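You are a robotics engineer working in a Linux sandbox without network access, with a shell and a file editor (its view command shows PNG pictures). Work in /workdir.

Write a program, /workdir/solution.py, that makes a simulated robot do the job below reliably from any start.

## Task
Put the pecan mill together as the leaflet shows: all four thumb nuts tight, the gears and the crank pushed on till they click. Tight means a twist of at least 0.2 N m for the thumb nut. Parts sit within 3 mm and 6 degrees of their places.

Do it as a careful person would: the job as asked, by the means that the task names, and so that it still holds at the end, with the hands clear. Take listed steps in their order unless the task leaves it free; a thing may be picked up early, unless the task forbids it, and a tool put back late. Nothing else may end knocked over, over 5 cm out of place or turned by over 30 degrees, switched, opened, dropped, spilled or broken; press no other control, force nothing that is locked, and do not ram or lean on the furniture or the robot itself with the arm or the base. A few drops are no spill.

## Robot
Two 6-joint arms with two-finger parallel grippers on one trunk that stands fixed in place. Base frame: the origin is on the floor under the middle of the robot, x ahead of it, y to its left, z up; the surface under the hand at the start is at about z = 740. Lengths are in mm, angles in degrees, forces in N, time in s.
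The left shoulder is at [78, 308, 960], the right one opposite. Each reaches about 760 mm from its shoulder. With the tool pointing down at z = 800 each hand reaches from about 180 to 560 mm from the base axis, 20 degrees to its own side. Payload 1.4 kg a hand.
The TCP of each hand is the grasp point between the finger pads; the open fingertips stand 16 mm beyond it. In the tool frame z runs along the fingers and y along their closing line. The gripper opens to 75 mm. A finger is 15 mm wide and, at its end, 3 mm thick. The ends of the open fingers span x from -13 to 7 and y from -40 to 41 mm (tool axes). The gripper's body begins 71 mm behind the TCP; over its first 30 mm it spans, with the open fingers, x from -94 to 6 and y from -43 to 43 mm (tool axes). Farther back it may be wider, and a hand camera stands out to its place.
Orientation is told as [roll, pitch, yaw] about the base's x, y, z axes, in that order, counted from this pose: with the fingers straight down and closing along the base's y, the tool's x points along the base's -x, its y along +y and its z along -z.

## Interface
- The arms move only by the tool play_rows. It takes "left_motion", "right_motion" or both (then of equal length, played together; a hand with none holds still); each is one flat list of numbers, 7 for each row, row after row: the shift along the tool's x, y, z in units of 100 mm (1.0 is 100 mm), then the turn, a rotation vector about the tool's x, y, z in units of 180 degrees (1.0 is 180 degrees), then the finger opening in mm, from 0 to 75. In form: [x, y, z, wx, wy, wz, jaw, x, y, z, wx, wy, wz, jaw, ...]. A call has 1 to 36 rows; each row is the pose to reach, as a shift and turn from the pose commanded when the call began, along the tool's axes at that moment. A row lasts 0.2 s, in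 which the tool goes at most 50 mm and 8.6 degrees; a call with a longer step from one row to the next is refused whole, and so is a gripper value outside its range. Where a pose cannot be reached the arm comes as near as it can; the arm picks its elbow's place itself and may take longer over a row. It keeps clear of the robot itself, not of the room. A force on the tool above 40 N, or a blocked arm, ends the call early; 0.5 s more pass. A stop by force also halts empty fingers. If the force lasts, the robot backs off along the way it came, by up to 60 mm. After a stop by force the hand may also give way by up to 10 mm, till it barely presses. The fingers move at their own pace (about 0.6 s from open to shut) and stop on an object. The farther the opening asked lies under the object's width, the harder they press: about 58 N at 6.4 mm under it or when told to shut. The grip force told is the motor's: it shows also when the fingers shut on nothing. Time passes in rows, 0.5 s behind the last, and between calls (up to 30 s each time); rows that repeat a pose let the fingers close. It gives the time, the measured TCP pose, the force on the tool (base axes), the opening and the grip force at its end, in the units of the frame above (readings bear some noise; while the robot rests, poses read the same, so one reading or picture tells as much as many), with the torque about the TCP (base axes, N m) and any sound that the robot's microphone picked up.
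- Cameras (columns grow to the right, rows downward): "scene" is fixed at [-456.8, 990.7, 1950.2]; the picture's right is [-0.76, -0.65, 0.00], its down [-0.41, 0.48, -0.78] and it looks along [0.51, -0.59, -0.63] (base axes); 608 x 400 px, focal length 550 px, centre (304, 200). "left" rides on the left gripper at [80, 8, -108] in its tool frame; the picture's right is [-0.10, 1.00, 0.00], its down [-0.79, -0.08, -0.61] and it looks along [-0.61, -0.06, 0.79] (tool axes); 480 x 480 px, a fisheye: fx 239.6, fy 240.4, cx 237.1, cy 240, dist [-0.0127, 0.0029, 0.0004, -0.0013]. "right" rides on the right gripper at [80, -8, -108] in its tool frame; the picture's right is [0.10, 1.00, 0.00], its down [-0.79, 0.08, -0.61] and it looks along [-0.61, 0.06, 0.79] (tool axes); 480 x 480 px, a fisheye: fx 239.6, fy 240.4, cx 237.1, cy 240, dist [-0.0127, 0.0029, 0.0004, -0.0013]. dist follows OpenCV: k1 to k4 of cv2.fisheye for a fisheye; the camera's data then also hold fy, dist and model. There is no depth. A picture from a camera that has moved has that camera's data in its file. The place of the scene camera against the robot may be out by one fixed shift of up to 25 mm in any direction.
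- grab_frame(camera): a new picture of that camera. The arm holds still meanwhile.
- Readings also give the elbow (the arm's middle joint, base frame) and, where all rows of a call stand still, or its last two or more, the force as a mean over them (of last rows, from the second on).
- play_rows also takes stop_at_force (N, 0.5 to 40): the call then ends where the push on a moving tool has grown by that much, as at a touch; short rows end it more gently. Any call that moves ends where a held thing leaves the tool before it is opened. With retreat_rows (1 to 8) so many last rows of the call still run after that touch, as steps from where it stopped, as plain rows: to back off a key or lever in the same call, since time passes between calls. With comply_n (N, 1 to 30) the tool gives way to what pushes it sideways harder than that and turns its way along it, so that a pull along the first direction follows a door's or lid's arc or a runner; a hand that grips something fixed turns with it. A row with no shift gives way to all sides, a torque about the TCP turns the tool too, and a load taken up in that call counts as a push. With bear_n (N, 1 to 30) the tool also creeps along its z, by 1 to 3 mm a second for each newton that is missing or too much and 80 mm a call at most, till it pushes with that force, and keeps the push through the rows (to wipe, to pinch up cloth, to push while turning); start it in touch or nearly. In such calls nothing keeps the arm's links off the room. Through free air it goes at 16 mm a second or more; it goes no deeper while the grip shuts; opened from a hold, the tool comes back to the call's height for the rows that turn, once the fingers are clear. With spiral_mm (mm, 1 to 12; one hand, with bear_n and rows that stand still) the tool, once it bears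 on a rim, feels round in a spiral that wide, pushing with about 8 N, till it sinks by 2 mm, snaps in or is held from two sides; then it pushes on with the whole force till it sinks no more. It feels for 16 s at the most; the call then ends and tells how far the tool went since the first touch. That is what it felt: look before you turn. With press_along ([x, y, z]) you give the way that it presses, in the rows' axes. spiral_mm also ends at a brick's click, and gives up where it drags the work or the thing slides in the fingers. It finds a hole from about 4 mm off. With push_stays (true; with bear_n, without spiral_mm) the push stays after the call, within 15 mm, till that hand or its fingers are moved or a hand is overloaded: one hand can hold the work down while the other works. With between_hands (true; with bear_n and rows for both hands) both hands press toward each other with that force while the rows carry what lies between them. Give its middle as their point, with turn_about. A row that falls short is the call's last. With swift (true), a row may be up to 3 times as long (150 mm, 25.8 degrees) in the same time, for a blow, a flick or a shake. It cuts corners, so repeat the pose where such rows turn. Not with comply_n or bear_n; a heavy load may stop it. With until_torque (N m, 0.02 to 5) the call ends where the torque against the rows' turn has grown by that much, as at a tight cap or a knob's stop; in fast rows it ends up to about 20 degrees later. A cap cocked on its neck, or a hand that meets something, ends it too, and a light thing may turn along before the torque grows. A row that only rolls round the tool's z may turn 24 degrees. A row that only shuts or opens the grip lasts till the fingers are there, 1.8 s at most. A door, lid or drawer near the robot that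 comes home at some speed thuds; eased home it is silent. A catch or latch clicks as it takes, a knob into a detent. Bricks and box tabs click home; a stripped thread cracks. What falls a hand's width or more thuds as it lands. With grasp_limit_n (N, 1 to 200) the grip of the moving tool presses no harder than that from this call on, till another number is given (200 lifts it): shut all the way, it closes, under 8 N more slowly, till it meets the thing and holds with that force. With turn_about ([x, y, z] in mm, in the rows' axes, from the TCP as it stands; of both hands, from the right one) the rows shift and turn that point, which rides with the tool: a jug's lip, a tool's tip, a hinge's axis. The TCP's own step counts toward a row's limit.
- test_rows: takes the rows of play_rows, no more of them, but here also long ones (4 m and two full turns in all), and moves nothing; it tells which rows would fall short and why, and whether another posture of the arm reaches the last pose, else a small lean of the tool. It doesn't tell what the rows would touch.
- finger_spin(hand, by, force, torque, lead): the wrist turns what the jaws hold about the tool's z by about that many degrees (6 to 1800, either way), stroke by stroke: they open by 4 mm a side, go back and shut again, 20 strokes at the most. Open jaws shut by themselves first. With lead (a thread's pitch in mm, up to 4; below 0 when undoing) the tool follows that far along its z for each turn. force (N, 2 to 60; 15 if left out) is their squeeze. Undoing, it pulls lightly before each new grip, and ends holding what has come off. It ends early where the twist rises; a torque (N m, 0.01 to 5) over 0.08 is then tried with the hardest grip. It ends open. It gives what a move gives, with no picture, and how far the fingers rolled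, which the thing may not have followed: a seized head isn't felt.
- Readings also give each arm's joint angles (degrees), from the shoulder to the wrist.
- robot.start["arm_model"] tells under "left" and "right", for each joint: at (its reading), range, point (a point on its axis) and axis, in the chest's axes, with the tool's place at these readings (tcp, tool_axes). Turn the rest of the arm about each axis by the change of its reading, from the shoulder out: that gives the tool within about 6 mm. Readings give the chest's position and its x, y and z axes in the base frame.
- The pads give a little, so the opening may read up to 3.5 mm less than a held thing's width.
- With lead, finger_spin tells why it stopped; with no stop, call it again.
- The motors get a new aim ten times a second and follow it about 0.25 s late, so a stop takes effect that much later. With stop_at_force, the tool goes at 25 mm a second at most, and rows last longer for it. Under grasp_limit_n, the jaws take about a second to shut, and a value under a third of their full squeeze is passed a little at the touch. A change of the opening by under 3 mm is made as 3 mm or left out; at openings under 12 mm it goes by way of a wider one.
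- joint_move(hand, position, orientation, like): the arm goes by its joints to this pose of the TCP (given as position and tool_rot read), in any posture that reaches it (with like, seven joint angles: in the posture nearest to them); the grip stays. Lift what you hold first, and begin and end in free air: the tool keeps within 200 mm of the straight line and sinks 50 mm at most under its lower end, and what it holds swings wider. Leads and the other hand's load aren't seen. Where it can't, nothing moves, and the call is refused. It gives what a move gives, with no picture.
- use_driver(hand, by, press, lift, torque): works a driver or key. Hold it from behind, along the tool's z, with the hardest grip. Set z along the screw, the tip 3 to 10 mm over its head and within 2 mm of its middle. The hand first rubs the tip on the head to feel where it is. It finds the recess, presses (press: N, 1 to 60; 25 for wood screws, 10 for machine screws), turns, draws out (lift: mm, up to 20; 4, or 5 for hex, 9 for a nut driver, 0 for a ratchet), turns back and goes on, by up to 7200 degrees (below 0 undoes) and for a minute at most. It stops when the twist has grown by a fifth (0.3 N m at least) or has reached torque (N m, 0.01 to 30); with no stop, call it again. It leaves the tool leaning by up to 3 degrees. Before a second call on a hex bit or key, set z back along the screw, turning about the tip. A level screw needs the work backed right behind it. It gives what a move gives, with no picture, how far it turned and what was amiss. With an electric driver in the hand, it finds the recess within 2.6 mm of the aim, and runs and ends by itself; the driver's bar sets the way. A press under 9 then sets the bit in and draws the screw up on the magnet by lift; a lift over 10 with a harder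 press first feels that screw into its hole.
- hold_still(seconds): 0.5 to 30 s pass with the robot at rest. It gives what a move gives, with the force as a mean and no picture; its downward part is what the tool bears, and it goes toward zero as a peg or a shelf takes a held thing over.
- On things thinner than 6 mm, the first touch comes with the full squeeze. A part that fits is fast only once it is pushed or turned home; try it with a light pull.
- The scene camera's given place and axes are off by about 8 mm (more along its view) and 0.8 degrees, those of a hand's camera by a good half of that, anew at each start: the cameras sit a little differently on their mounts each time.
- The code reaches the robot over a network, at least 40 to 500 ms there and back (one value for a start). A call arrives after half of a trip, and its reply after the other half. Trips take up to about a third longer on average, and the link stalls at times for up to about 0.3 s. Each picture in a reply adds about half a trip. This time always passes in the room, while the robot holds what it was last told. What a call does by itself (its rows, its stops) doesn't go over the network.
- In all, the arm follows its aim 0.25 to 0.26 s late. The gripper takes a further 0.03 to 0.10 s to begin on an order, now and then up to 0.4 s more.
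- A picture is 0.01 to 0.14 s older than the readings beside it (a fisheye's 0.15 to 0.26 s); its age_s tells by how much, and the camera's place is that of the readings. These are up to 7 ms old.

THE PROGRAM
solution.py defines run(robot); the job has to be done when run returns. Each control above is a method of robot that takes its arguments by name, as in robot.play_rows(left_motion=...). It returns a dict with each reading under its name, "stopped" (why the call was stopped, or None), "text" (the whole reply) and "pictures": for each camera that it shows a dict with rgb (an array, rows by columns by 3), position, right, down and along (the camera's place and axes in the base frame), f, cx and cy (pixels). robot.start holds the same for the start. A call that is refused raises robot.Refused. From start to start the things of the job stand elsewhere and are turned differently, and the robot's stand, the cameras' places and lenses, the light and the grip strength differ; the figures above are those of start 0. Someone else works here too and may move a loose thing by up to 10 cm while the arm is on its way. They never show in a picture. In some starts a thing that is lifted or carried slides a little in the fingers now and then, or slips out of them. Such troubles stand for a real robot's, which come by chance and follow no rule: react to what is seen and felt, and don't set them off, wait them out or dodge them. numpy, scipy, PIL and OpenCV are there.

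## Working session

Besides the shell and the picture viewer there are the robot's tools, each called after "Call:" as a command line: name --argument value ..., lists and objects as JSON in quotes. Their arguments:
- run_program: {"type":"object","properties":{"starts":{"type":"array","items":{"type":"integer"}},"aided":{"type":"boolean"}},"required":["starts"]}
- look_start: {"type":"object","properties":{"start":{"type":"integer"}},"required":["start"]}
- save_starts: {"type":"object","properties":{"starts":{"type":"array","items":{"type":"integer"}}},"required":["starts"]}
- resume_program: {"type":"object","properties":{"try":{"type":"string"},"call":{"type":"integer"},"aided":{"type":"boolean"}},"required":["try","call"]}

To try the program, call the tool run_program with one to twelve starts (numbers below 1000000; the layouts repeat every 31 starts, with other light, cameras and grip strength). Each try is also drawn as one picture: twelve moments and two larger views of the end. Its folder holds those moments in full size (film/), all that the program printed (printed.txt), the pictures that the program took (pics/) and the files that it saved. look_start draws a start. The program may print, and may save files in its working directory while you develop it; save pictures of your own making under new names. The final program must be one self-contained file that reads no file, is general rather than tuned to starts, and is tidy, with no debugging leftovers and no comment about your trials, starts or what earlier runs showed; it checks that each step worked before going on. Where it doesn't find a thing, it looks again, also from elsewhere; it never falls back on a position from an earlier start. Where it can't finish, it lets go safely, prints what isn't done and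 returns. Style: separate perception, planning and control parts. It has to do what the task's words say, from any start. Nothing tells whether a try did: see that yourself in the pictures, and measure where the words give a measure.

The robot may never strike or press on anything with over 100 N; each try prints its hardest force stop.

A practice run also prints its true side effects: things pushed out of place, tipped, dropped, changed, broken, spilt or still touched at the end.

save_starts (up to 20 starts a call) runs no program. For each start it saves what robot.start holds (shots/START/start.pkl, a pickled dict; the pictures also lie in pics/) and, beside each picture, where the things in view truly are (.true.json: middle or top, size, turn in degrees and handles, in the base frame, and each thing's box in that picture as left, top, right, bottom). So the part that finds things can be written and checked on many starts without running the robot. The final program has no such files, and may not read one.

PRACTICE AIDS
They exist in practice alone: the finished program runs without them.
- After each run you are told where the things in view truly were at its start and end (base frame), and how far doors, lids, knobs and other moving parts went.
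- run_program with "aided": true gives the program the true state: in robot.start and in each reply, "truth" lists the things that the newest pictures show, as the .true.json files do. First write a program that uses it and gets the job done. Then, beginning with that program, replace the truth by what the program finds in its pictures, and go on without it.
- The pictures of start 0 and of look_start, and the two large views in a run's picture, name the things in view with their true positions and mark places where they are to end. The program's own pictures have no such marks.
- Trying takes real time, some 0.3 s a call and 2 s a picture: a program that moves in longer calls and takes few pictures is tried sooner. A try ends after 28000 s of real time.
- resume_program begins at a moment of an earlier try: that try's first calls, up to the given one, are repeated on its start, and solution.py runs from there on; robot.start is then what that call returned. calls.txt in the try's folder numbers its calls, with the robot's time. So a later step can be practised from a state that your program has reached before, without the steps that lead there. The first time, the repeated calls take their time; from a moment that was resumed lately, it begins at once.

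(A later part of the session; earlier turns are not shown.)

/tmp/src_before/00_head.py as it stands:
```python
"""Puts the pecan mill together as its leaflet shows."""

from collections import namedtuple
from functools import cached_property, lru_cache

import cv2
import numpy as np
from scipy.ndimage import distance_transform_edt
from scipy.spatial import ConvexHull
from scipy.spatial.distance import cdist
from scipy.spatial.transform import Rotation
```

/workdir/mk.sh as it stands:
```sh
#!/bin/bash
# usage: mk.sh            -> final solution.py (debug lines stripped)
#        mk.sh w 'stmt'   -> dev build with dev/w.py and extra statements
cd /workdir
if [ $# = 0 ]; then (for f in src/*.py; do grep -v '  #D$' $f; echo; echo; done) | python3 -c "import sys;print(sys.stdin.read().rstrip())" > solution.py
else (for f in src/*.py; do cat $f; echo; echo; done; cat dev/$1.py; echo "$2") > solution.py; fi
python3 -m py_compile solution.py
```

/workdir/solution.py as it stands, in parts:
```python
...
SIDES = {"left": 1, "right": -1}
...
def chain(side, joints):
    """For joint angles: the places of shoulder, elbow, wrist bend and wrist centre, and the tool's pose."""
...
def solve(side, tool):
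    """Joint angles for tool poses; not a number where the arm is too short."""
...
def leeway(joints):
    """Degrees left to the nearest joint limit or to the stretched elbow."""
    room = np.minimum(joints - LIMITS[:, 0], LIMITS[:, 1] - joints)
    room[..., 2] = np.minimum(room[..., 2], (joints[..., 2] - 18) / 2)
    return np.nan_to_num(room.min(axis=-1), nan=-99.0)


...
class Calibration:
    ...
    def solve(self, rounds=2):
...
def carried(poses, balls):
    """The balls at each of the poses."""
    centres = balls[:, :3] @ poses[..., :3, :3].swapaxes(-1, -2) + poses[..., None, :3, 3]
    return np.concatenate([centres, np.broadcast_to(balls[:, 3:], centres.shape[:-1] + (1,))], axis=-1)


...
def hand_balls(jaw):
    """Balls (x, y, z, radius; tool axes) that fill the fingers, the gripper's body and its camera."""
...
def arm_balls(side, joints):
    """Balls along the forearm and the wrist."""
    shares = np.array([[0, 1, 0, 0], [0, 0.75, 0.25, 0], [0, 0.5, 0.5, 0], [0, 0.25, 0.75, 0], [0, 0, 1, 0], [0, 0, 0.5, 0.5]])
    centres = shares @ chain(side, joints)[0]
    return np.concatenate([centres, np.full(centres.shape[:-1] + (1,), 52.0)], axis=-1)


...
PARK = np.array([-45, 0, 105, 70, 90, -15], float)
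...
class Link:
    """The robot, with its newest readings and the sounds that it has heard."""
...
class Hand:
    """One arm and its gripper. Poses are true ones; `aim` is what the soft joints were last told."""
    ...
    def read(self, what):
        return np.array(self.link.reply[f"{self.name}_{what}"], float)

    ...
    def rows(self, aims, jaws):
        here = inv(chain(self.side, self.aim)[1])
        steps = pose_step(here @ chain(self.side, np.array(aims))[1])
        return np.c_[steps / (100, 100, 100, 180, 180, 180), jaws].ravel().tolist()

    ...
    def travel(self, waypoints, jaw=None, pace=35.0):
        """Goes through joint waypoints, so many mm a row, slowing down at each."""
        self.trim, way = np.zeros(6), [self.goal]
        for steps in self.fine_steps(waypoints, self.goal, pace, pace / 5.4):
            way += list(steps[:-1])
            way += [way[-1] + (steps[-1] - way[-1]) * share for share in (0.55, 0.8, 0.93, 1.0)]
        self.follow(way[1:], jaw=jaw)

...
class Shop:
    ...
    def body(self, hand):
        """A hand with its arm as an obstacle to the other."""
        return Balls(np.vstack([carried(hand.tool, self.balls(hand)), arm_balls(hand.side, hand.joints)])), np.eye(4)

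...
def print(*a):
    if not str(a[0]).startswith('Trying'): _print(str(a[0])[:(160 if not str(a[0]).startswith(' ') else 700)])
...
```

```bash
cd /workdir; cat > dev/probe2.py <<'E'
import re,pickle
def log(*a,**k): pass
def count_call(r): pass
def allb(side,q,jaw):
    return np.concatenate([carried(chain(side,q)[1],hand_balls(jaw)),arm_balls(side,q)],axis=-2)
def sample(side,rng,lo,hi):
    while True:
        T=np.tile(np.eye(4),(200,1,1)); T[:,:3,:3]=Rotation.random(200,rng).as_matrix(); T[:,:3,3]=rng.uniform(lo,hi,(200,3))
        q=solve(side,T); ok=(leeway(q)>5)&(T[:,2,2]<0.2)
        if ok.any(): return q[ok][0]
def dist(a,b): return (cdist(a[:,:3],b[:,:3])-a[:,3:]-b[:,3]).min()
def run(robot):
    link=Link(robot); hands=[Hand(link,n) for n in SIDES]
    for h in hands: h.travel([PARK],40)
    L,R=hands; rng=np.random.default_rng(int(abs(robot.start['left_position'][0])*10)); out=[]; body=[]
    while len(out)<110:
        qa=sample(1,rng,(340,-100,830),(560,100,1100)); qb=sample(-1,rng,(340,-100,830),(560,100,1100))
        ja,jb=rng.choice([4,24,40,70],2); A=allb(1,qa,ja)
        sw=np.arange(-60,15,.5); Q=qb+sw[:,None]*np.eye(6)[0]; d=np.array([dist(A,b) for b in allb(-1,Q,jb)])
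        if d[0]<100 or d.min()>-25: continue
        i0=np.argmax(d<90); i1=np.argmax(d<-25); way=np.linspace(Q[i0],Q[i1],29)
        wl=np.vstack([np.linspace(L.aim,qa,5)[1:],np.tile(qa,(32,1))]); wr=np.vstack([np.linspace(R.aim,Q[0],6)[1:],np.linspace(Q[0],Q[i0],4)[1:-1],way])
        try: t=robot.test_rows(left_motion=L.rows(wl,np.full(36,float(ja))),right_motion=R.rows(wr,np.full(36,float(jb))))['text']
        except robot.Refused as e: t='refused '+str(e)
        out.append((qa,wr,ja,jb,t))
    while len(body)<70:
        q=sample(1,rng,(60,-100,800),(330,520,1250)); q0=np.array([10,15,90,50,90,0.]); q0[3:]=q[3:]
        way=np.vstack([np.linspace(L.aim,q0,7)[1:],np.linspace(q0,q,31)[1:]])
        try: t=robot.test_rows(left_motion=L.rows(way,np.full(36,20.)))['text']
        except robot.Refused as e: t='refused '+str(e)
        body.append((way,t))
    pickle.dump((out,body),open('probe.pkl','wb')); print(out[0][4][:300])
E
./mk.sh probe2; sed -i 's/^    shop, left = dev_begin.*$//' solution.py; python3 -c "import ast;ast.parse(open('/workdir/solution.py').read())"
```

```text
(no output)
```

Call:
run_program --starts '[1,14,28,34]'

```text
start 1: the program ran to its end; ended at 48 s after 182 calls; force stops 0; side effects: none; picture: runs/039_start1/film.png
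truly, at the start (base frame, mm): mill frame middle [615.0, 24.0, 824.0], turned 90.0 degrees; catch box middle [407.0, 173.0, 762.0], turned -96.0 degrees; white bearing middle [390.0, 409.0, 752.0], turned -157.0 degrees; blue bearing middle [476.0, 387.0, 745.0], turned 2.0 degrees; white bearing middle [450.0, 1.0, 752.0], turned 158.0 degrees; blue bearing middle [593.0, 372.0, 757.0], turned -1.0 degrees; black roller middle [700.0, 284.0, 769.0], turned -85.0 degrees; silver roller middle [698.0, 216.0, 769.0], turned -85.0 degrees; hopper middle [632.0, -216.0, 770.0], turned -79.0 degrees; finger guard middle [511.0, -141.0, 762.0], turned 101.0 degrees; hopper lid middle [501.0, -409.0, 758.0], turned -67.0 degrees; black gear middle [443.0, -65.0, 750.0], turned 130.0 degrees; brass gear middle [398.0, -383.0, 750.0], turned 125.0 degrees; crank middle [419.0, -153.0, 751.0], turned 150.0 degrees; thumb nut middle [387.0, 89.0, 748.0], turned 4.0 degrees; thumb nut middle [349.0, -170.0, 748.0], turned 114.0 degrees
truly, at the end (base frame, mm): mill frame middle [615.0, 24.0, 824.0], turned 90.0 degrees; catch box middle [407.0, 173.0, 762.0], turned -96.0 degrees; white bearing middle [390.0, 409.0, 752.0], turned -157.0 degrees; blue bearing middle [476.0, 387.0, 745.0], turned 2.0 degrees; white bearing middle [450.0, 1.0, 752.0], turned 158.0 degrees; blue bearing middle [593.0, 372.0, 757.0], turned -1.0 degrees; black roller middle [700.0, 284.0, 769.0], turned -85.0 degrees; silver roller middle [698.0, 216.0, 769.0], turned -85.0 degrees; hopper middle [632.0, -216.0, 770.0], turned -79.0 degrees; finger guard middle [511.0, -141.0, 762.0], turned 101.0 degrees; hopper lid middle [501.0, -409.0, 758.0], turned -67.0 degrees; black gear middle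 [443.0, -65.0, 750.0], turned 130.0 degrees; brass gear middle [398.0, -383.0, 750.0], turned 125.0 degrees; crank middle [419.0, -153.0, 751.0], turned 150.0 degrees; thumb nut middle [387.0, 89.0, 748.0], turned 4.0 degrees; thumb nut middle [349.0, -170.0, 748.0], turned 114.0 degrees
right hand would fall short: row 20, 21, 22, 23, 24, 25, 26, 27, 28, 29, 30, 31, 32, 33, 34, 35, 36 (row 20: the arm would meet the other arm; short by 5.0 mm and 0.0 degrees; another posture of the arm reaches the last pose)

start 14: the program ran to its end; ended at 41 s after 182 calls; force stops 0; side effects: none; picture: runs/039_start14/film.png
truly, at the start (base frame, mm): mill frame middle [389.0, -102.0, 824.0], turned 0.0 degrees; catch box middle [314.0, 87.0, 762.0], turned 137.0 degrees; white bearing middle [275.0, 386.0, 752.0], turned 41.0 degrees; blue bearing middle [543.0, 308.0, 757.0], turned -108.0 degrees; white bearing middle [571.0, -7.0, 752.0], turned -96.0 degrees; blue bearing middle [450.0, 133.0, 757.0], turned -105.0 degrees; black roller middle [575.0, 202.0, 769.0], turned -85.0 degrees; silver roller middle [572.0, 134.0, 769.0], turned -85.0 degrees; hopper middle [523.0, -287.0, 770.0], turned -80.0 degrees; finger guard middle [395.0, -318.0, 762.0], turned 74.0 degrees; hopper lid middle [454.0, -546.0, 758.0], turned 24.0 degrees; black gear middle [251.0, -162.0, 750.0], turned 6.0 degrees; brass gear middle [261.0, -291.0, 750.0], turned 62.0 degrees; crank middle [386.0, -412.0, 751.0], turned -19.0 degrees; thumb nut middle [545.0, -101.0, 748.0], turned 103.0 degrees; thumb nut middle [331.0, -264.0, 748.0], turned -176.0 degrees
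truly, at the end (base frame, mm): mill frame middle [389.0, -102.0, 824.0], turned 0.0 degrees; catch box middle [314.0, 87.0, 762.0], turned 137.0 degrees; white bearing middle [275.0, 386.0, 752.0], turned 41.0 degrees; blue bearing middle [543.0, 308.0, 757.0], turned -108.0 degrees; white bearing middle [571.0, -7.0, 752.0], turned -96.0 degrees; blue bearing middle [450.0, 133.0, 757.0], turned -105.0 degrees; black roller middle [575.0, 202.0, 769.0], turned -85.0 degrees; silver roller middle [572.0, 134.0, 769.0], turned -85.0 degrees; hopper middle [523.0, -287.0, 770.0], turned -80.0 degrees; finger guard middle [395.0, -318.0, 762.0], turned 74.0 degrees; hopper lid middle [454.0, -546.0, 758.0], turned 24.0 degrees; black gear middle [251.0, -162.0, 750.0], turned 6.0 degrees; brass gear middle [261.0, -291.0, 750.0], turned 62.0 degrees; crank middle [386.0, -412.0, 751.0], turned -19.0 degrees; thumb nut middle [545.0, -101.0, 748.0], turned 103.0 degrees; thumb nut middle [331.0, -264.0, 748.0], turned -176.0 degrees
right hand would fall short: row 30, 31, 32, 33, 34, 35, 36 (row 30: the arm would meet the other arm; short by 5.0 mm and 1.0 degrees; another posture of the arm reaches the last pose)

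start 28: the program ran to its end; ended at 41 s after 182 calls; force stops 0; side effects: none; picture: runs/039_start28/film.png
truly, at the start (base frame, mm): mill frame middle [454.0, 3.0, 824.0], turned -91.0 degrees; catch box middle [273.0, 127.0, 762.0], turned 6.0 degrees; white bearing middle [465.0, 313.0, 752.0], turned -129.0 degrees; blue bearing middle [269.0, 410.0, 757.0], turned 76.0 degrees; white bearing middle [280.0, 265.0, 758.0], turned -90.0 degrees; blue bearing middle [607.0, -29.0, 757.0], turned 135.0 degrees; black roller middle [471.0, 215.0, 769.0], turned -90.0 degrees; silver roller middle [463.0, 147.0, 769.0], turned -90.0 degrees; hopper middle [455.0, -232.0, 770.0], turned -91.0 degrees; finger guard middle [237.0, -489.0, 762.0], turned 124.0 degrees; hopper lid middle [390.0, -427.0, 758.0], turned 43.0 degrees; black gear middle [254.0, -117.0, 750.0], turned 52.0 degrees; brass gear middle [236.0, -236.0, 750.0], turned 139.0 degrees; crank middle [263.0, -364.0, 751.0], turned 158.0 degrees; thumb nut middle [352.0, 1.0, 748.0], turned 179.0 degrees; thumb nut middle [271.0, -6.0, 748.0], turned -37.0 degrees
truly, at the end (base frame, mm): mill frame middle [454.0, 3.0, 824.0], turned -91.0 degrees; catch box middle [273.0, 127.0, 762.0], turned 6.0 degrees; white bearing middle [465.0, 313.0, 752.0], turned -129.0 degrees; blue bearing middle [269.0, 410.0, 757.0], turned 76.0 degrees; white bearing middle [280.0, 265.0, 758.0], turned -90.0 degrees; blue bearing middle [607.0, -29.0, 757.0], turned 135.0 degrees; black roller middle [471.0, 215.0, 769.0], turned -90.0 degrees; silver roller middle [463.0, 147.0, 769.0], turned -90.0 degrees; hopper middle [455.0, -232.0, 770.0], turned -91.0 degrees; finger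 guard middle [237.0, -489.0, 762.0], turned 124.0 degrees; hopper lid middle [390.0, -427.0, 758.0], turned 43.0 degrees; black gear middle [254.0, -117.0, 750.0], turned 52.0 degrees; brass gear middle [236.0, -236.0, 750.0], turned 139.0 degrees; crank middle [263.0, -364.0, 751.0], turned 158.0 degrees; thumb nut middle [352.0, 1.0, 748.0], turned 179.0 degrees; thumb nut middle [271.0, -6.0, 748.0], turned -37.0 degrees
left hand would fall short: row 4, 5, 6, 7, 8, 9, 10, 11, 12, 13, 14, 15, 16, 17, 18, 19, 20, 21, 22, 23, 24, 25, 26, 27, 28, 29, 30, 31, 32, 33, 34, 35, 36 (row 4: joint 4 at its end (1 is at the shoulder); short by 158.0 mm and 241.0 degrees; another posture of the arm reaches the last pose)

start 34: the program ran to its end; ended at 95 s after 182 calls; force stops 0; side effects: none; picture: runs/039_start34/film.png
truly, at the start (base frame, mm): mill frame middle [455.0, 20.0, 824.0], turned -90.0 degrees; catch box middle [343.0, 209.0, 762.0], turned -95.0 degrees; white bearing middle [229.0, 214.0, 752.0], turned -78.0 degrees; blue bearing middle [273.0, 50.0, 757.0], turned -44.0 degrees; white bearing middle [311.0, 116.0, 752.0], turned 179.0 degrees; blue bearing middle [605.0, -31.0, 757.0], turned -165.0 degrees; black roller middle [621.0, 207.0, 769.0], turned -83.0 degrees; silver roller middle [620.0, 139.0, 769.0], turned -83.0 degrees; hopper middle [484.0, -216.0, 770.0], turned -84.0 degrees; finger guard middle [349.0, -438.0, 762.0], turned 10.0 degrees; hopper lid middle [478.0, -435.0, 758.0], turned -168.0 degrees; black gear middle [283.0, -219.0, 750.0], turned -43.0 degrees; brass gear middle [341.0, -343.0, 750.0], turned -104.0 degrees; crank middle [326.0, -54.0, 751.0], turned 123.0 degrees; thumb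 nut middle [582.0, -133.0, 748.0], turned 173.0 degrees; thumb nut middle [384.0, -182.0, 748.0], turned 93.0 degrees
truly, at the end (base frame, mm): mill frame middle [455.0, 20.0, 824.0], turned -90.0 degrees; catch box middle [343.0, 209.0, 762.0], turned -95.0 degrees; white bearing middle [229.0, 214.0, 752.0], turned -78.0 degrees; blue bearing middle [273.0, 50.0, 757.0], turned -44.0 degrees; white bearing middle [311.0, 116.0, 752.0], turned 179.0 degrees; blue bearing middle [605.0, -31.0, 757.0], turned -165.0 degrees; black roller middle [621.0, 207.0, 769.0], turned -83.0 degrees; silver roller middle [620.0, 139.0, 769.0], turned -83.0 degrees; hopper middle [484.0, -216.0, 770.0], turned -84.0 degrees; finger guard middle [349.0, -438.0, 762.0], turned 10.0 degrees; hopper lid middle [478.0, -435.0, 758.0], turned -168.0 degrees; black gear middle [283.0, -219.0, 750.0], turned -43.0 degrees; brass gear middle [341.0, -343.0, 750.0], turned -104.0 degrees; crank middle [326.0, -54.0, 751.0], turned 123.0 degrees; thumb nut middle [582.0, -133.0, 748.0], turned 173.0 degrees; thumb nut middle [384.0, -182.0, 748.0], turned 93.0 degrees
right hand would fall short: row 35, 36 (row 35: the arm would meet the other arm; short by 6.0 mm and 1.0 degrees; another posture of the arm reaches the last pose)
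```

```bash
cd /workdir; ls; wc -l src/*; cat mk.sh; ls runs | tail -20
```

```text
__pycache__
data
dev
loc.py
mk.sh
mont.py
pics
runs
shots
solution.py
src
src_old
start0
tab.py
tab2.py
v
    12 src/00_head.py
    88 src/10_geometry.py
   117 src/20_shapes.py
   107 src/25_parts.py
   226 src/30_vision.py
   193 src/40_arms.py
    71 src/42_bench.py
   206 src/43_finder.py
    94 src/44_sights.py
   164 src/45_kit.py
    82 src/48_bench.py
   123 src/50_planning.py
   248 src/52_transfer.py
   134 src/54_millplan.py
   201 src/60_control.py
   166 src/62_shop.py
   156 src/64_handling.py
   377 src/66_fitting.py
    74 src/70_job.py
  2839 total
#!/bin/bash
# usage: mk.sh            -> final solution.py (debug lines stripped)
#        mk.sh w 'stmt'   -> dev build with dev/w.py and extra statements
cd /workdir
if [ $# = 0 ]; then (for f in src/*.py; do grep -v '  #D$' $f; echo; echo; done) | python3 -c "import sys;print(sys.stdin.read().rstrip())" > solution.py
else (for f in src/*.py; do cat $f; echo; echo; done; cat dev/$1.py; echo "$2") > solution.py; fi
python3 -m py_compile solution.py
037_start95
037_start96
037_start97
037_start99
038_start107
038_start108
038_start109
038_start110
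038_start111
038_start112
038_start113
038_start114
038_start115
038_start116
038_start117
038_start118
039_start1
039_start14
039_start28
039_start34
```

```bash
cd /workdir; cat src/00_head.py src/10_geometry.py src/20_shapes.py src/25_parts.py
```

```text
"""Puts the pecan mill together as its leaflet shows."""

from collections import namedtuple
from contextlib import suppress
from functools import cached_property, lru_cache

import cv2
import numpy as np
from scipy.ndimage import distance_transform_edt
from scipy.spatial import ConvexHull
from scipy.spatial.distance import cdist
from scipy.spatial.transform import Rotation
# ---------------------------------------------------------------- geometry

X, Y, Z = np.eye(3)


def unit(v):
    v = np.asarray(v, float)
    return v / (np.linalg.norm(v, axis=-1, keepdims=True) + 1e-12)


def turn(axis, degrees):
    """Rotation matrix about an axis."""
    return Rotation.from_rotvec(unit(axis) * np.radians(degrees)).as_matrix()


def pose(position=(0, 0, 0), rotation=None):
    t = np.eye(4)
    t[:3, 3] = position
    if rotation is not None:
        t[:3, :3] = rotation
    return t


def shift(x=0.0, y=0.0, z=0.0):
    return pose((x, y, z))


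def spin(axis, degrees):
    return pose(rotation=turn(axis, degrees))


def inv(t):
    return np.linalg.inv(t)


def apply(t, points):
    return np.asarray(points, float) @ t[:3, :3].T + t[:3, 3]


def step_pose(step):
    """Pose from six numbers: a shift in mm and a rotation vector in degrees."""
    return pose(step[:3], Rotation.from_rotvec(np.radians(step[3:])).as_matrix())


def pose_step(t):
    twisted = (t[..., [2, 0, 1], [1, 2, 0]] - t[..., [1, 2, 0], [2, 0, 1]]) / 2
    angle = np.arctan2(np.linalg.norm(twisted, axis=-1), (np.einsum("...ii", t) - 2) / 2)
    return np.concatenate([t[..., :3, 3], np.degrees(angle)[..., None] * unit(twisted + 1e-9)], axis=-1)


def gap(a, b):
    """Distance and angle between two poses."""
    step = pose_step(inv(a) @ b)
    return np.linalg.norm(step[..., :3], axis=-1), np.linalg.norm(step[..., 3:], axis=-1)


def blend(a, b, share):
    return a @ step_pose(pose_step(inv(a) @ b) * share)


def skew(v):
    return np.array([[0, -v[2], v[1]], [v[2], 0, -v[0]], [-v[1], v[0], 0]])


def adjoint(t):
    """Carries a small step from the axes of pose t into the axes that t is given in."""
    r = t[:3, :3]
    return np.block([[r, np.radians(1) * skew(t[:3, 3]) @ r], [np.zeros((3, 3)), r]])


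def spread(*sigmas):
    return np.diag(np.square(np.array(sigmas, float)))


def flat_pose(x, y, yaw, z=0.0):
    return pose((x, y, z), turn(Z, yaw))


def yaw_of(t):
    return np.degrees(np.arctan2(t[1, 0] - t[0, 1], t[0, 0] + t[1, 1]))


def heading(v):
    return np.degrees(np.arctan2(v[1], v[0]))


def wrap(degrees, period=360.0):
    return (degrees + period / 2) % period - period / 2
# ---------------------------------------------------------------- shapes

class Piece:
    """A convex solid (its face planes), with its sharp edges and its round limbs."""

    def __init__(self, corners=None, edges=(), limbs=(), paint=None):
        self.paint = paint
        self.corners = np.zeros((0, 3)) if corners is None else np.array(corners, float)
        self.edges = np.array(edges, float).reshape(-1, 2, 3)
        self.limbs = np.array(limbs, float).reshape(-1, 8)

    def planes(self):
        faces = ConvexHull(self.corners).equations
        return faces[np.unique(faces.round(4) + 0.0, axis=0, return_index=True)[1]]

    def moved(self, t):
        limbs = np.c_[apply(t, self.limbs[:, :3]), self.limbs[:, 3:6] @ t[:3, :3].T, self.limbs[:, 6:]]
        return Piece(apply(t, self.corners), apply(t, self.edges), limbs, self.paint)


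def painted(paint, *pieces):
    return [Piece(piece.corners, piece.edges, piece.limbs, paint) for piece in pieces]


def loop(points):
    return list(zip(points, np.roll(points, -1, axis=0)))


def prism(foot, top):
    return Piece(list(foot) + list(top), loop(foot) + loop(top) + list(zip(foot, top)))


def box(xs, ys, zs):
    plan = [(xs[0], ys[0]), (xs[1], ys[0]), (xs[1], ys[1]), (xs[0], ys[1])]
    return prism(*[[(x, y, z) for x, y in plan] for z in zs])


def circle(radius, z, count=24, centre=(0, 0), arc=(0, 360)):
    angles = np.radians(np.linspace(*arc, count + 1))
    return np.c_[centre[0] + radius * np.cos(angles), centre[1] + radius * np.sin(angles), np.full(count + 1, z)]


def line(points):
    """An edge that belongs to no solid of its own, such as the rim of a hole."""
    return Piece(edges=list(zip(points[:-1], points[1:])))


def barrel(radius, zs, centre=(0, 0), top_radius=None, rims=(True, True)):
    """A cylinder or a cone's stump along z."""
    radii = (radius, radius if top_radius is None else top_radius)
    count = int(np.clip(3 * max(radii), 12, 48))
    edges = [e for r, z, rim in zip(radii, zs, rims) if rim for e in line(circle(r, z, count, centre)).edges]
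    rungs = max(1, round(abs(zs[1] - zs[0]) / 3))
    slope = (radii[1] - radii[0]) / (zs[1] - zs[0])
    limbs = [(*centre, zs[0] + (zs[1] - zs[0]) * s, 0, 0, 1, radii[0] + (radii[1] - radii[0]) * s, slope)
             for s in (np.arange(rungs) + 0.5) / rungs]
    return Piece(np.vstack([circle(r, z, 12, centre)[:-1] for r, z in zip(radii, zs)]), edges, limbs)


class Shape:
    """A rigid thing made of pieces: it tells what it hides and where its edges run."""

    def __init__(self, pieces, pitch=3.0):
        self.pieces = pieces
        solids = [p.planes() for p in pieces if len(p.corners)]
        self.planes = np.vstack(solids)
        self.first = np.cumsum([0] + [len(s) for s in solids[:-1]])
        self.corners = np.vstack([p.corners for p in pieces])
        self.centre = (self.corners.min(0) + self.corners.max(0)) / 2
        self.radius = np.linalg.norm(self.corners - self.centre, axis=1).max()
        self.limbs = np.vstack([p.limbs for p in pieces])
        self.edges = np.vstack([p.edges for p in pieces])
        spans = self.edges[:, 1] - self.edges[:, 0]
        counts = np.maximum(1, np.round(np.linalg.norm(spans, axis=1) / pitch)).astype(int)
        index = np.repeat(np.arange(len(counts)), counts)
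        share = (np.arange(len(index)) - (np.cumsum(counts) - counts)[index] + 0.5) / counts[index]
        points, tangents = self.edges[index, 0] + spans[index] * share[:, None], unit(spans[index])
        marks = np.concatenate([np.full(len(p.edges), not len(p.corners)) for p in pieces])[index]
        keep = marks | self._creased(points, tangents) if len(points) else marks
        self.points, self.tangents, self.index, self.share = points[keep], tangents[keep], index[keep], share[keep]

    def _creased(self, points, tangents):
        """False where an edge is buried in another piece or lies flush with it."""
        u = unit(np.cross(tangents, (0.31, 0.57, 0.76)))
        v = np.cross(tangents, u)
        angles = np.linspace(0, 2 * np.pi, 24, endpoint=False)
        filled = np.mean([self.depth(points + 0.3 * (np.cos(a) * u + np.sin(a) * v)) < 1e-6 for a in angles], axis=0)
        return (abs(filled - 0.5) > 0.05) & (filled < 0.93)

    def depth(self, points):
        """About the distance of points from the shape; below zero inside."""
        heights = points @ self.planes[:, :3].T + self.planes[:, 3]
        return np.maximum.reduceat(heights, self.first, axis=1).min(axis=1)

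    def hides(self, points, eye, margin=-0.15):
        """Which points lie behind the shape, grown by the margin, as seen from the eye."""
        there = points @ self.planes[:, :3].T + self.planes[:, 3] - margin
        here = self.planes[:, :3] @ eye + self.planes[:, 3] - margin
        rate = there - here
        cut = -here / np.where(abs(rate) < 1e-9, 1e-9, rate)
        enter = np.maximum.reduceat(np.where(rate < 0, cut, 0.0), self.first, axis=1)
        leave = np.minimum.reduceat(np.where(rate >= 0, cut, 1.0), self.first, axis=1)
        return (np.maximum(enter, 0) < np.minimum(leave, 1)).any(axis=1)

    def outline(self, eye):
        """Points and tangents of all edges and limbs, for an eye given in the shape's axes."""
        centre, axis, radius, slope = np.split(self.limbs, [3, 6, 7], axis=1)
        along = np.sum((eye - centre) * axis, axis=1, keepdims=True)
        across = eye - centre - along * axis
        cosine = (radius + slope * along) / (np.linalg.norm(across, axis=1, keepdims=True) + 1e-9)
        seen = abs(cosine[:, 0]) < 0.95
        points, tangents = [self.points], [self.tangents]
        for side in (1, -1):
            out = cosine * unit(across) + side * np.sqrt(np.maximum(0, 1 - cosine ** 2)) * np.cross(axis, unit(across))
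            points.append((centre + radius * out)[seen])
            tangents.append(unit(axis + slope * out)[seen])
        return np.vstack(points), np.vstack(tangents)
# ---------------------------------------------------------------- the kit and the hand
# The mill's axes: origin on the bench under the rollers' gap, x along the mill, -y to its front, z up.

TABLE = 740.0
FLOOR, SILL, TOP, STUD_TOP = 5.5, 89.3, 149.4, 169.2
SLOT_Y, AXLE_X, AXLE_Z, PLATE = 44.0, 20.0, 114.2, 4.0
STUDS = [(x, y) for y in (44.0, -44.0) for x in (-74.0, 74.0)]
LEVEL = spin(X, 90)  # lays a z axis level, pointing to the front
SIGNS = (1, -1)


def frame_pieces():
    pieces = [box((-100, 100), (-76, 64), (2, FLOOR)), box((-40, 40), (-53, -35), (54.5, SILL)),
              box((-40, 40), (35, 53), (FLOOR, SILL))]
    for i in SIGNS:
        pieces.append(box((i * 44, i * 50), (-35, 35), (FLOOR, TOP)))
        for j in SIGNS:
            pieces += [box((i * 40, i * 88), (j * 35, j * 53), (FLOOR, TOP)),
                       box((i * 34.7, i * 40), (j * 49.5, j * 53), (SILL, TOP)),
                       box((i * 34.7, i * 40), (j * 35, j * 38.5), (SILL, TOP))]
    return pieces + [barrel(2.7, (TOP, STUD_TOP), stud) for stud in STUDS]


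def bearing_pieces(paint, height, notched_on_top):
    notched, plain, sense = (height, 0, -1) if notched_on_top else (0, height, 1)
    arcs = [circle(5.6, 0, 6, (x, notched), (0, 180 * sense))[:, :2] for x in (AXLE_X, -AXLE_X)]
    face = np.vstack([(-39, plain), (39, plain), (39, notched), *arcs, (-39, notched), (-39, plain)])
    edges = [line(np.insert(face, 1, y, axis=1)) for y in (-5, 5)]
    edges += [line([(x, -5, z), (x, 5, z)]) for x, z in face[:-1] if abs(z - notched) < 0.1 or z == plain]
    return [Piece(box((-39, 39), (-5, 5), (0, height)).corners, paint=paint)] + edges


def box_pieces():
    walls = [box((-35.5, 35.5), ys, (2, 44)) for ys in ((-41, -37.8), (54.8, 58))]
    walls += [box((i * 32.3, i * 35.5), (-37.8, 54.8), (2, 44)) for i in SIGNS]
    knob = [barrel(3.2, (41, 50), (0, 22)).moved(LEVEL), barrel(8, (50, 58.3), (0, 22)).moved(LEVEL)]
    return painted("wooden", box((-35.5, 35.5), (-41, 58), (0, 2)), *walls) + painted("brass", *knob)


def roller_pieces(paint, crank_end):
    shaft = [barrel(4.8, (-53, -32.4), rims=(True, False)), barrel(4.8, (32.4, 55), rims=(False, False)),
             barrel(3.9, (55, 73), rims=(False, not crank_end))] + [barrel(2.9, (73, 90), rims=(False, True))] * crank_end
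    return [piece.moved(LEVEL) for piece in painted(paint, barrel(18, (-32.4, 32.4))) + painted("grey", *shaft)]


def cradle_pieces():
    """What the rollers lie on, in the axes of either roller."""
    return [box((-20, 20), (i * 38, i * 49), (-29, -3)) for i in SIGNS]


def sheet(xs, ys, zs):
    """A thin slab, of which only the upper edges show."""
    slab = box(xs, ys, zs)
    return Piece(slab.corners, slab.edges[4:8])


def hopper_pieces():
    def strip(half, z):
        return np.array([(-half, -half, z), (half, -half, z), (half - 3.2, 3.2 - half, z), (3.2 - half, 3.2 - half, z)])

    walls = [prism(strip(29, PLATE), strip(39.1, 59.5)).moved(spin(Z, 90 * k)) for k in range(4)]
    holes = [line(circle(3.6, PLATE, 12, stud)) for stud in STUDS] + [line(circle(19.7, PLATE))]
    return painted("grey", sheet((-88, 88), (-53, 53), (0, PLATE)), *walls) + holes


def guard_pieces():
    bars = [sheet((-25, 25), (y - 2, y + 2), (0, 4)).moved(spin(Z, a)) for y in (-23, 0, 23) for a in (0, 90)]
    return painted("white", barrel(6.8, (27.5, 44.5)), barrel(2.9, (4, 27.5)), *bars)


def lid_pieces():
    return painted("brown", barrel(12, (25, 36)), barrel(6.4, (13, 25))) + [box((-41, 41), (-41, 41), (8.5, 13))]


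def gear_pieces(paint):
    return painted(paint, barrel(18.5, (0, 9)), barrel(9.9, (9, 20))) + [line(circle(3.9, 20, 12)), line(circle(21, 9, 40))]


def nut_pieces():
    return painted("black", barrel(12.8, (5, 17))) + [line(circle(2.8, 17, 12))]


def crank_pieces():
    handle = barrel(6.5, (4.5, 29), (0, -59), 10.2, (True, False)), barrel(10.2, (29, 46), (0, -59), 7.8, (False, True))
    return painted("brown", *handle) + painted("grey", barrel(10.6, (0, 16)), box((-6.3, 6.3), (-64, 0), (0.5, 4.5)))


# A finger's sections, in tool axes: z, its sloping back's x, its straight front's x, its thickness.
FINGER = [(15.5, -6, 5, 2.6), (8, -12.5, 6.5, 2.8), (0, -19.3, 7, 3.9), (-10, -25.7, 7, 5.4), (-20, -32.1, 7, 8.6),
          (-30, -40.6, 7, 13), (-40, -49.3, 7, 17.2), (-50, -61.1, 7, 21.3), (-60, -80, 7, 23.7)]


@lru_cache(maxsize=64)
def hand_shape(jaw):
    """The fingers at an opening and the gripper's body, as the hand's own camera sees them."""
    pieces = [Piece(box((-94, 7), (-50, 50), (-101, -62)).corners)]
    for side in SIGNS:
        rings = [np.array([(front, side * (jaw / 2 + relief), z), (front, side * (jaw / 2 + thick), z),
                           (back, side * (jaw / 2 + relief + 2), z), (back, side * (jaw / 2 + relief), z)])
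                 for z, back, front, thick in FINGER for relief in [max(0, -20 - z) / 20]]
        pieces += [Piece(np.vstack(pair)) for pair in zip(rings, rings[1:])]
        pieces += [line([r[1] for r in rings[:-1]]), line([r[3] for r in rings[:-2]]), line(rings[0][:2])]
    return Shape(pieces, 1.5)


FRAME, CRADLE = Shape(frame_pieces(), 4.0), Shape(cradle_pieces())
CHEST = Shape([Piece(box((60, 155), (y, y + 110), (825, 895)).corners) for y in range(-440, 440, 110)])
```

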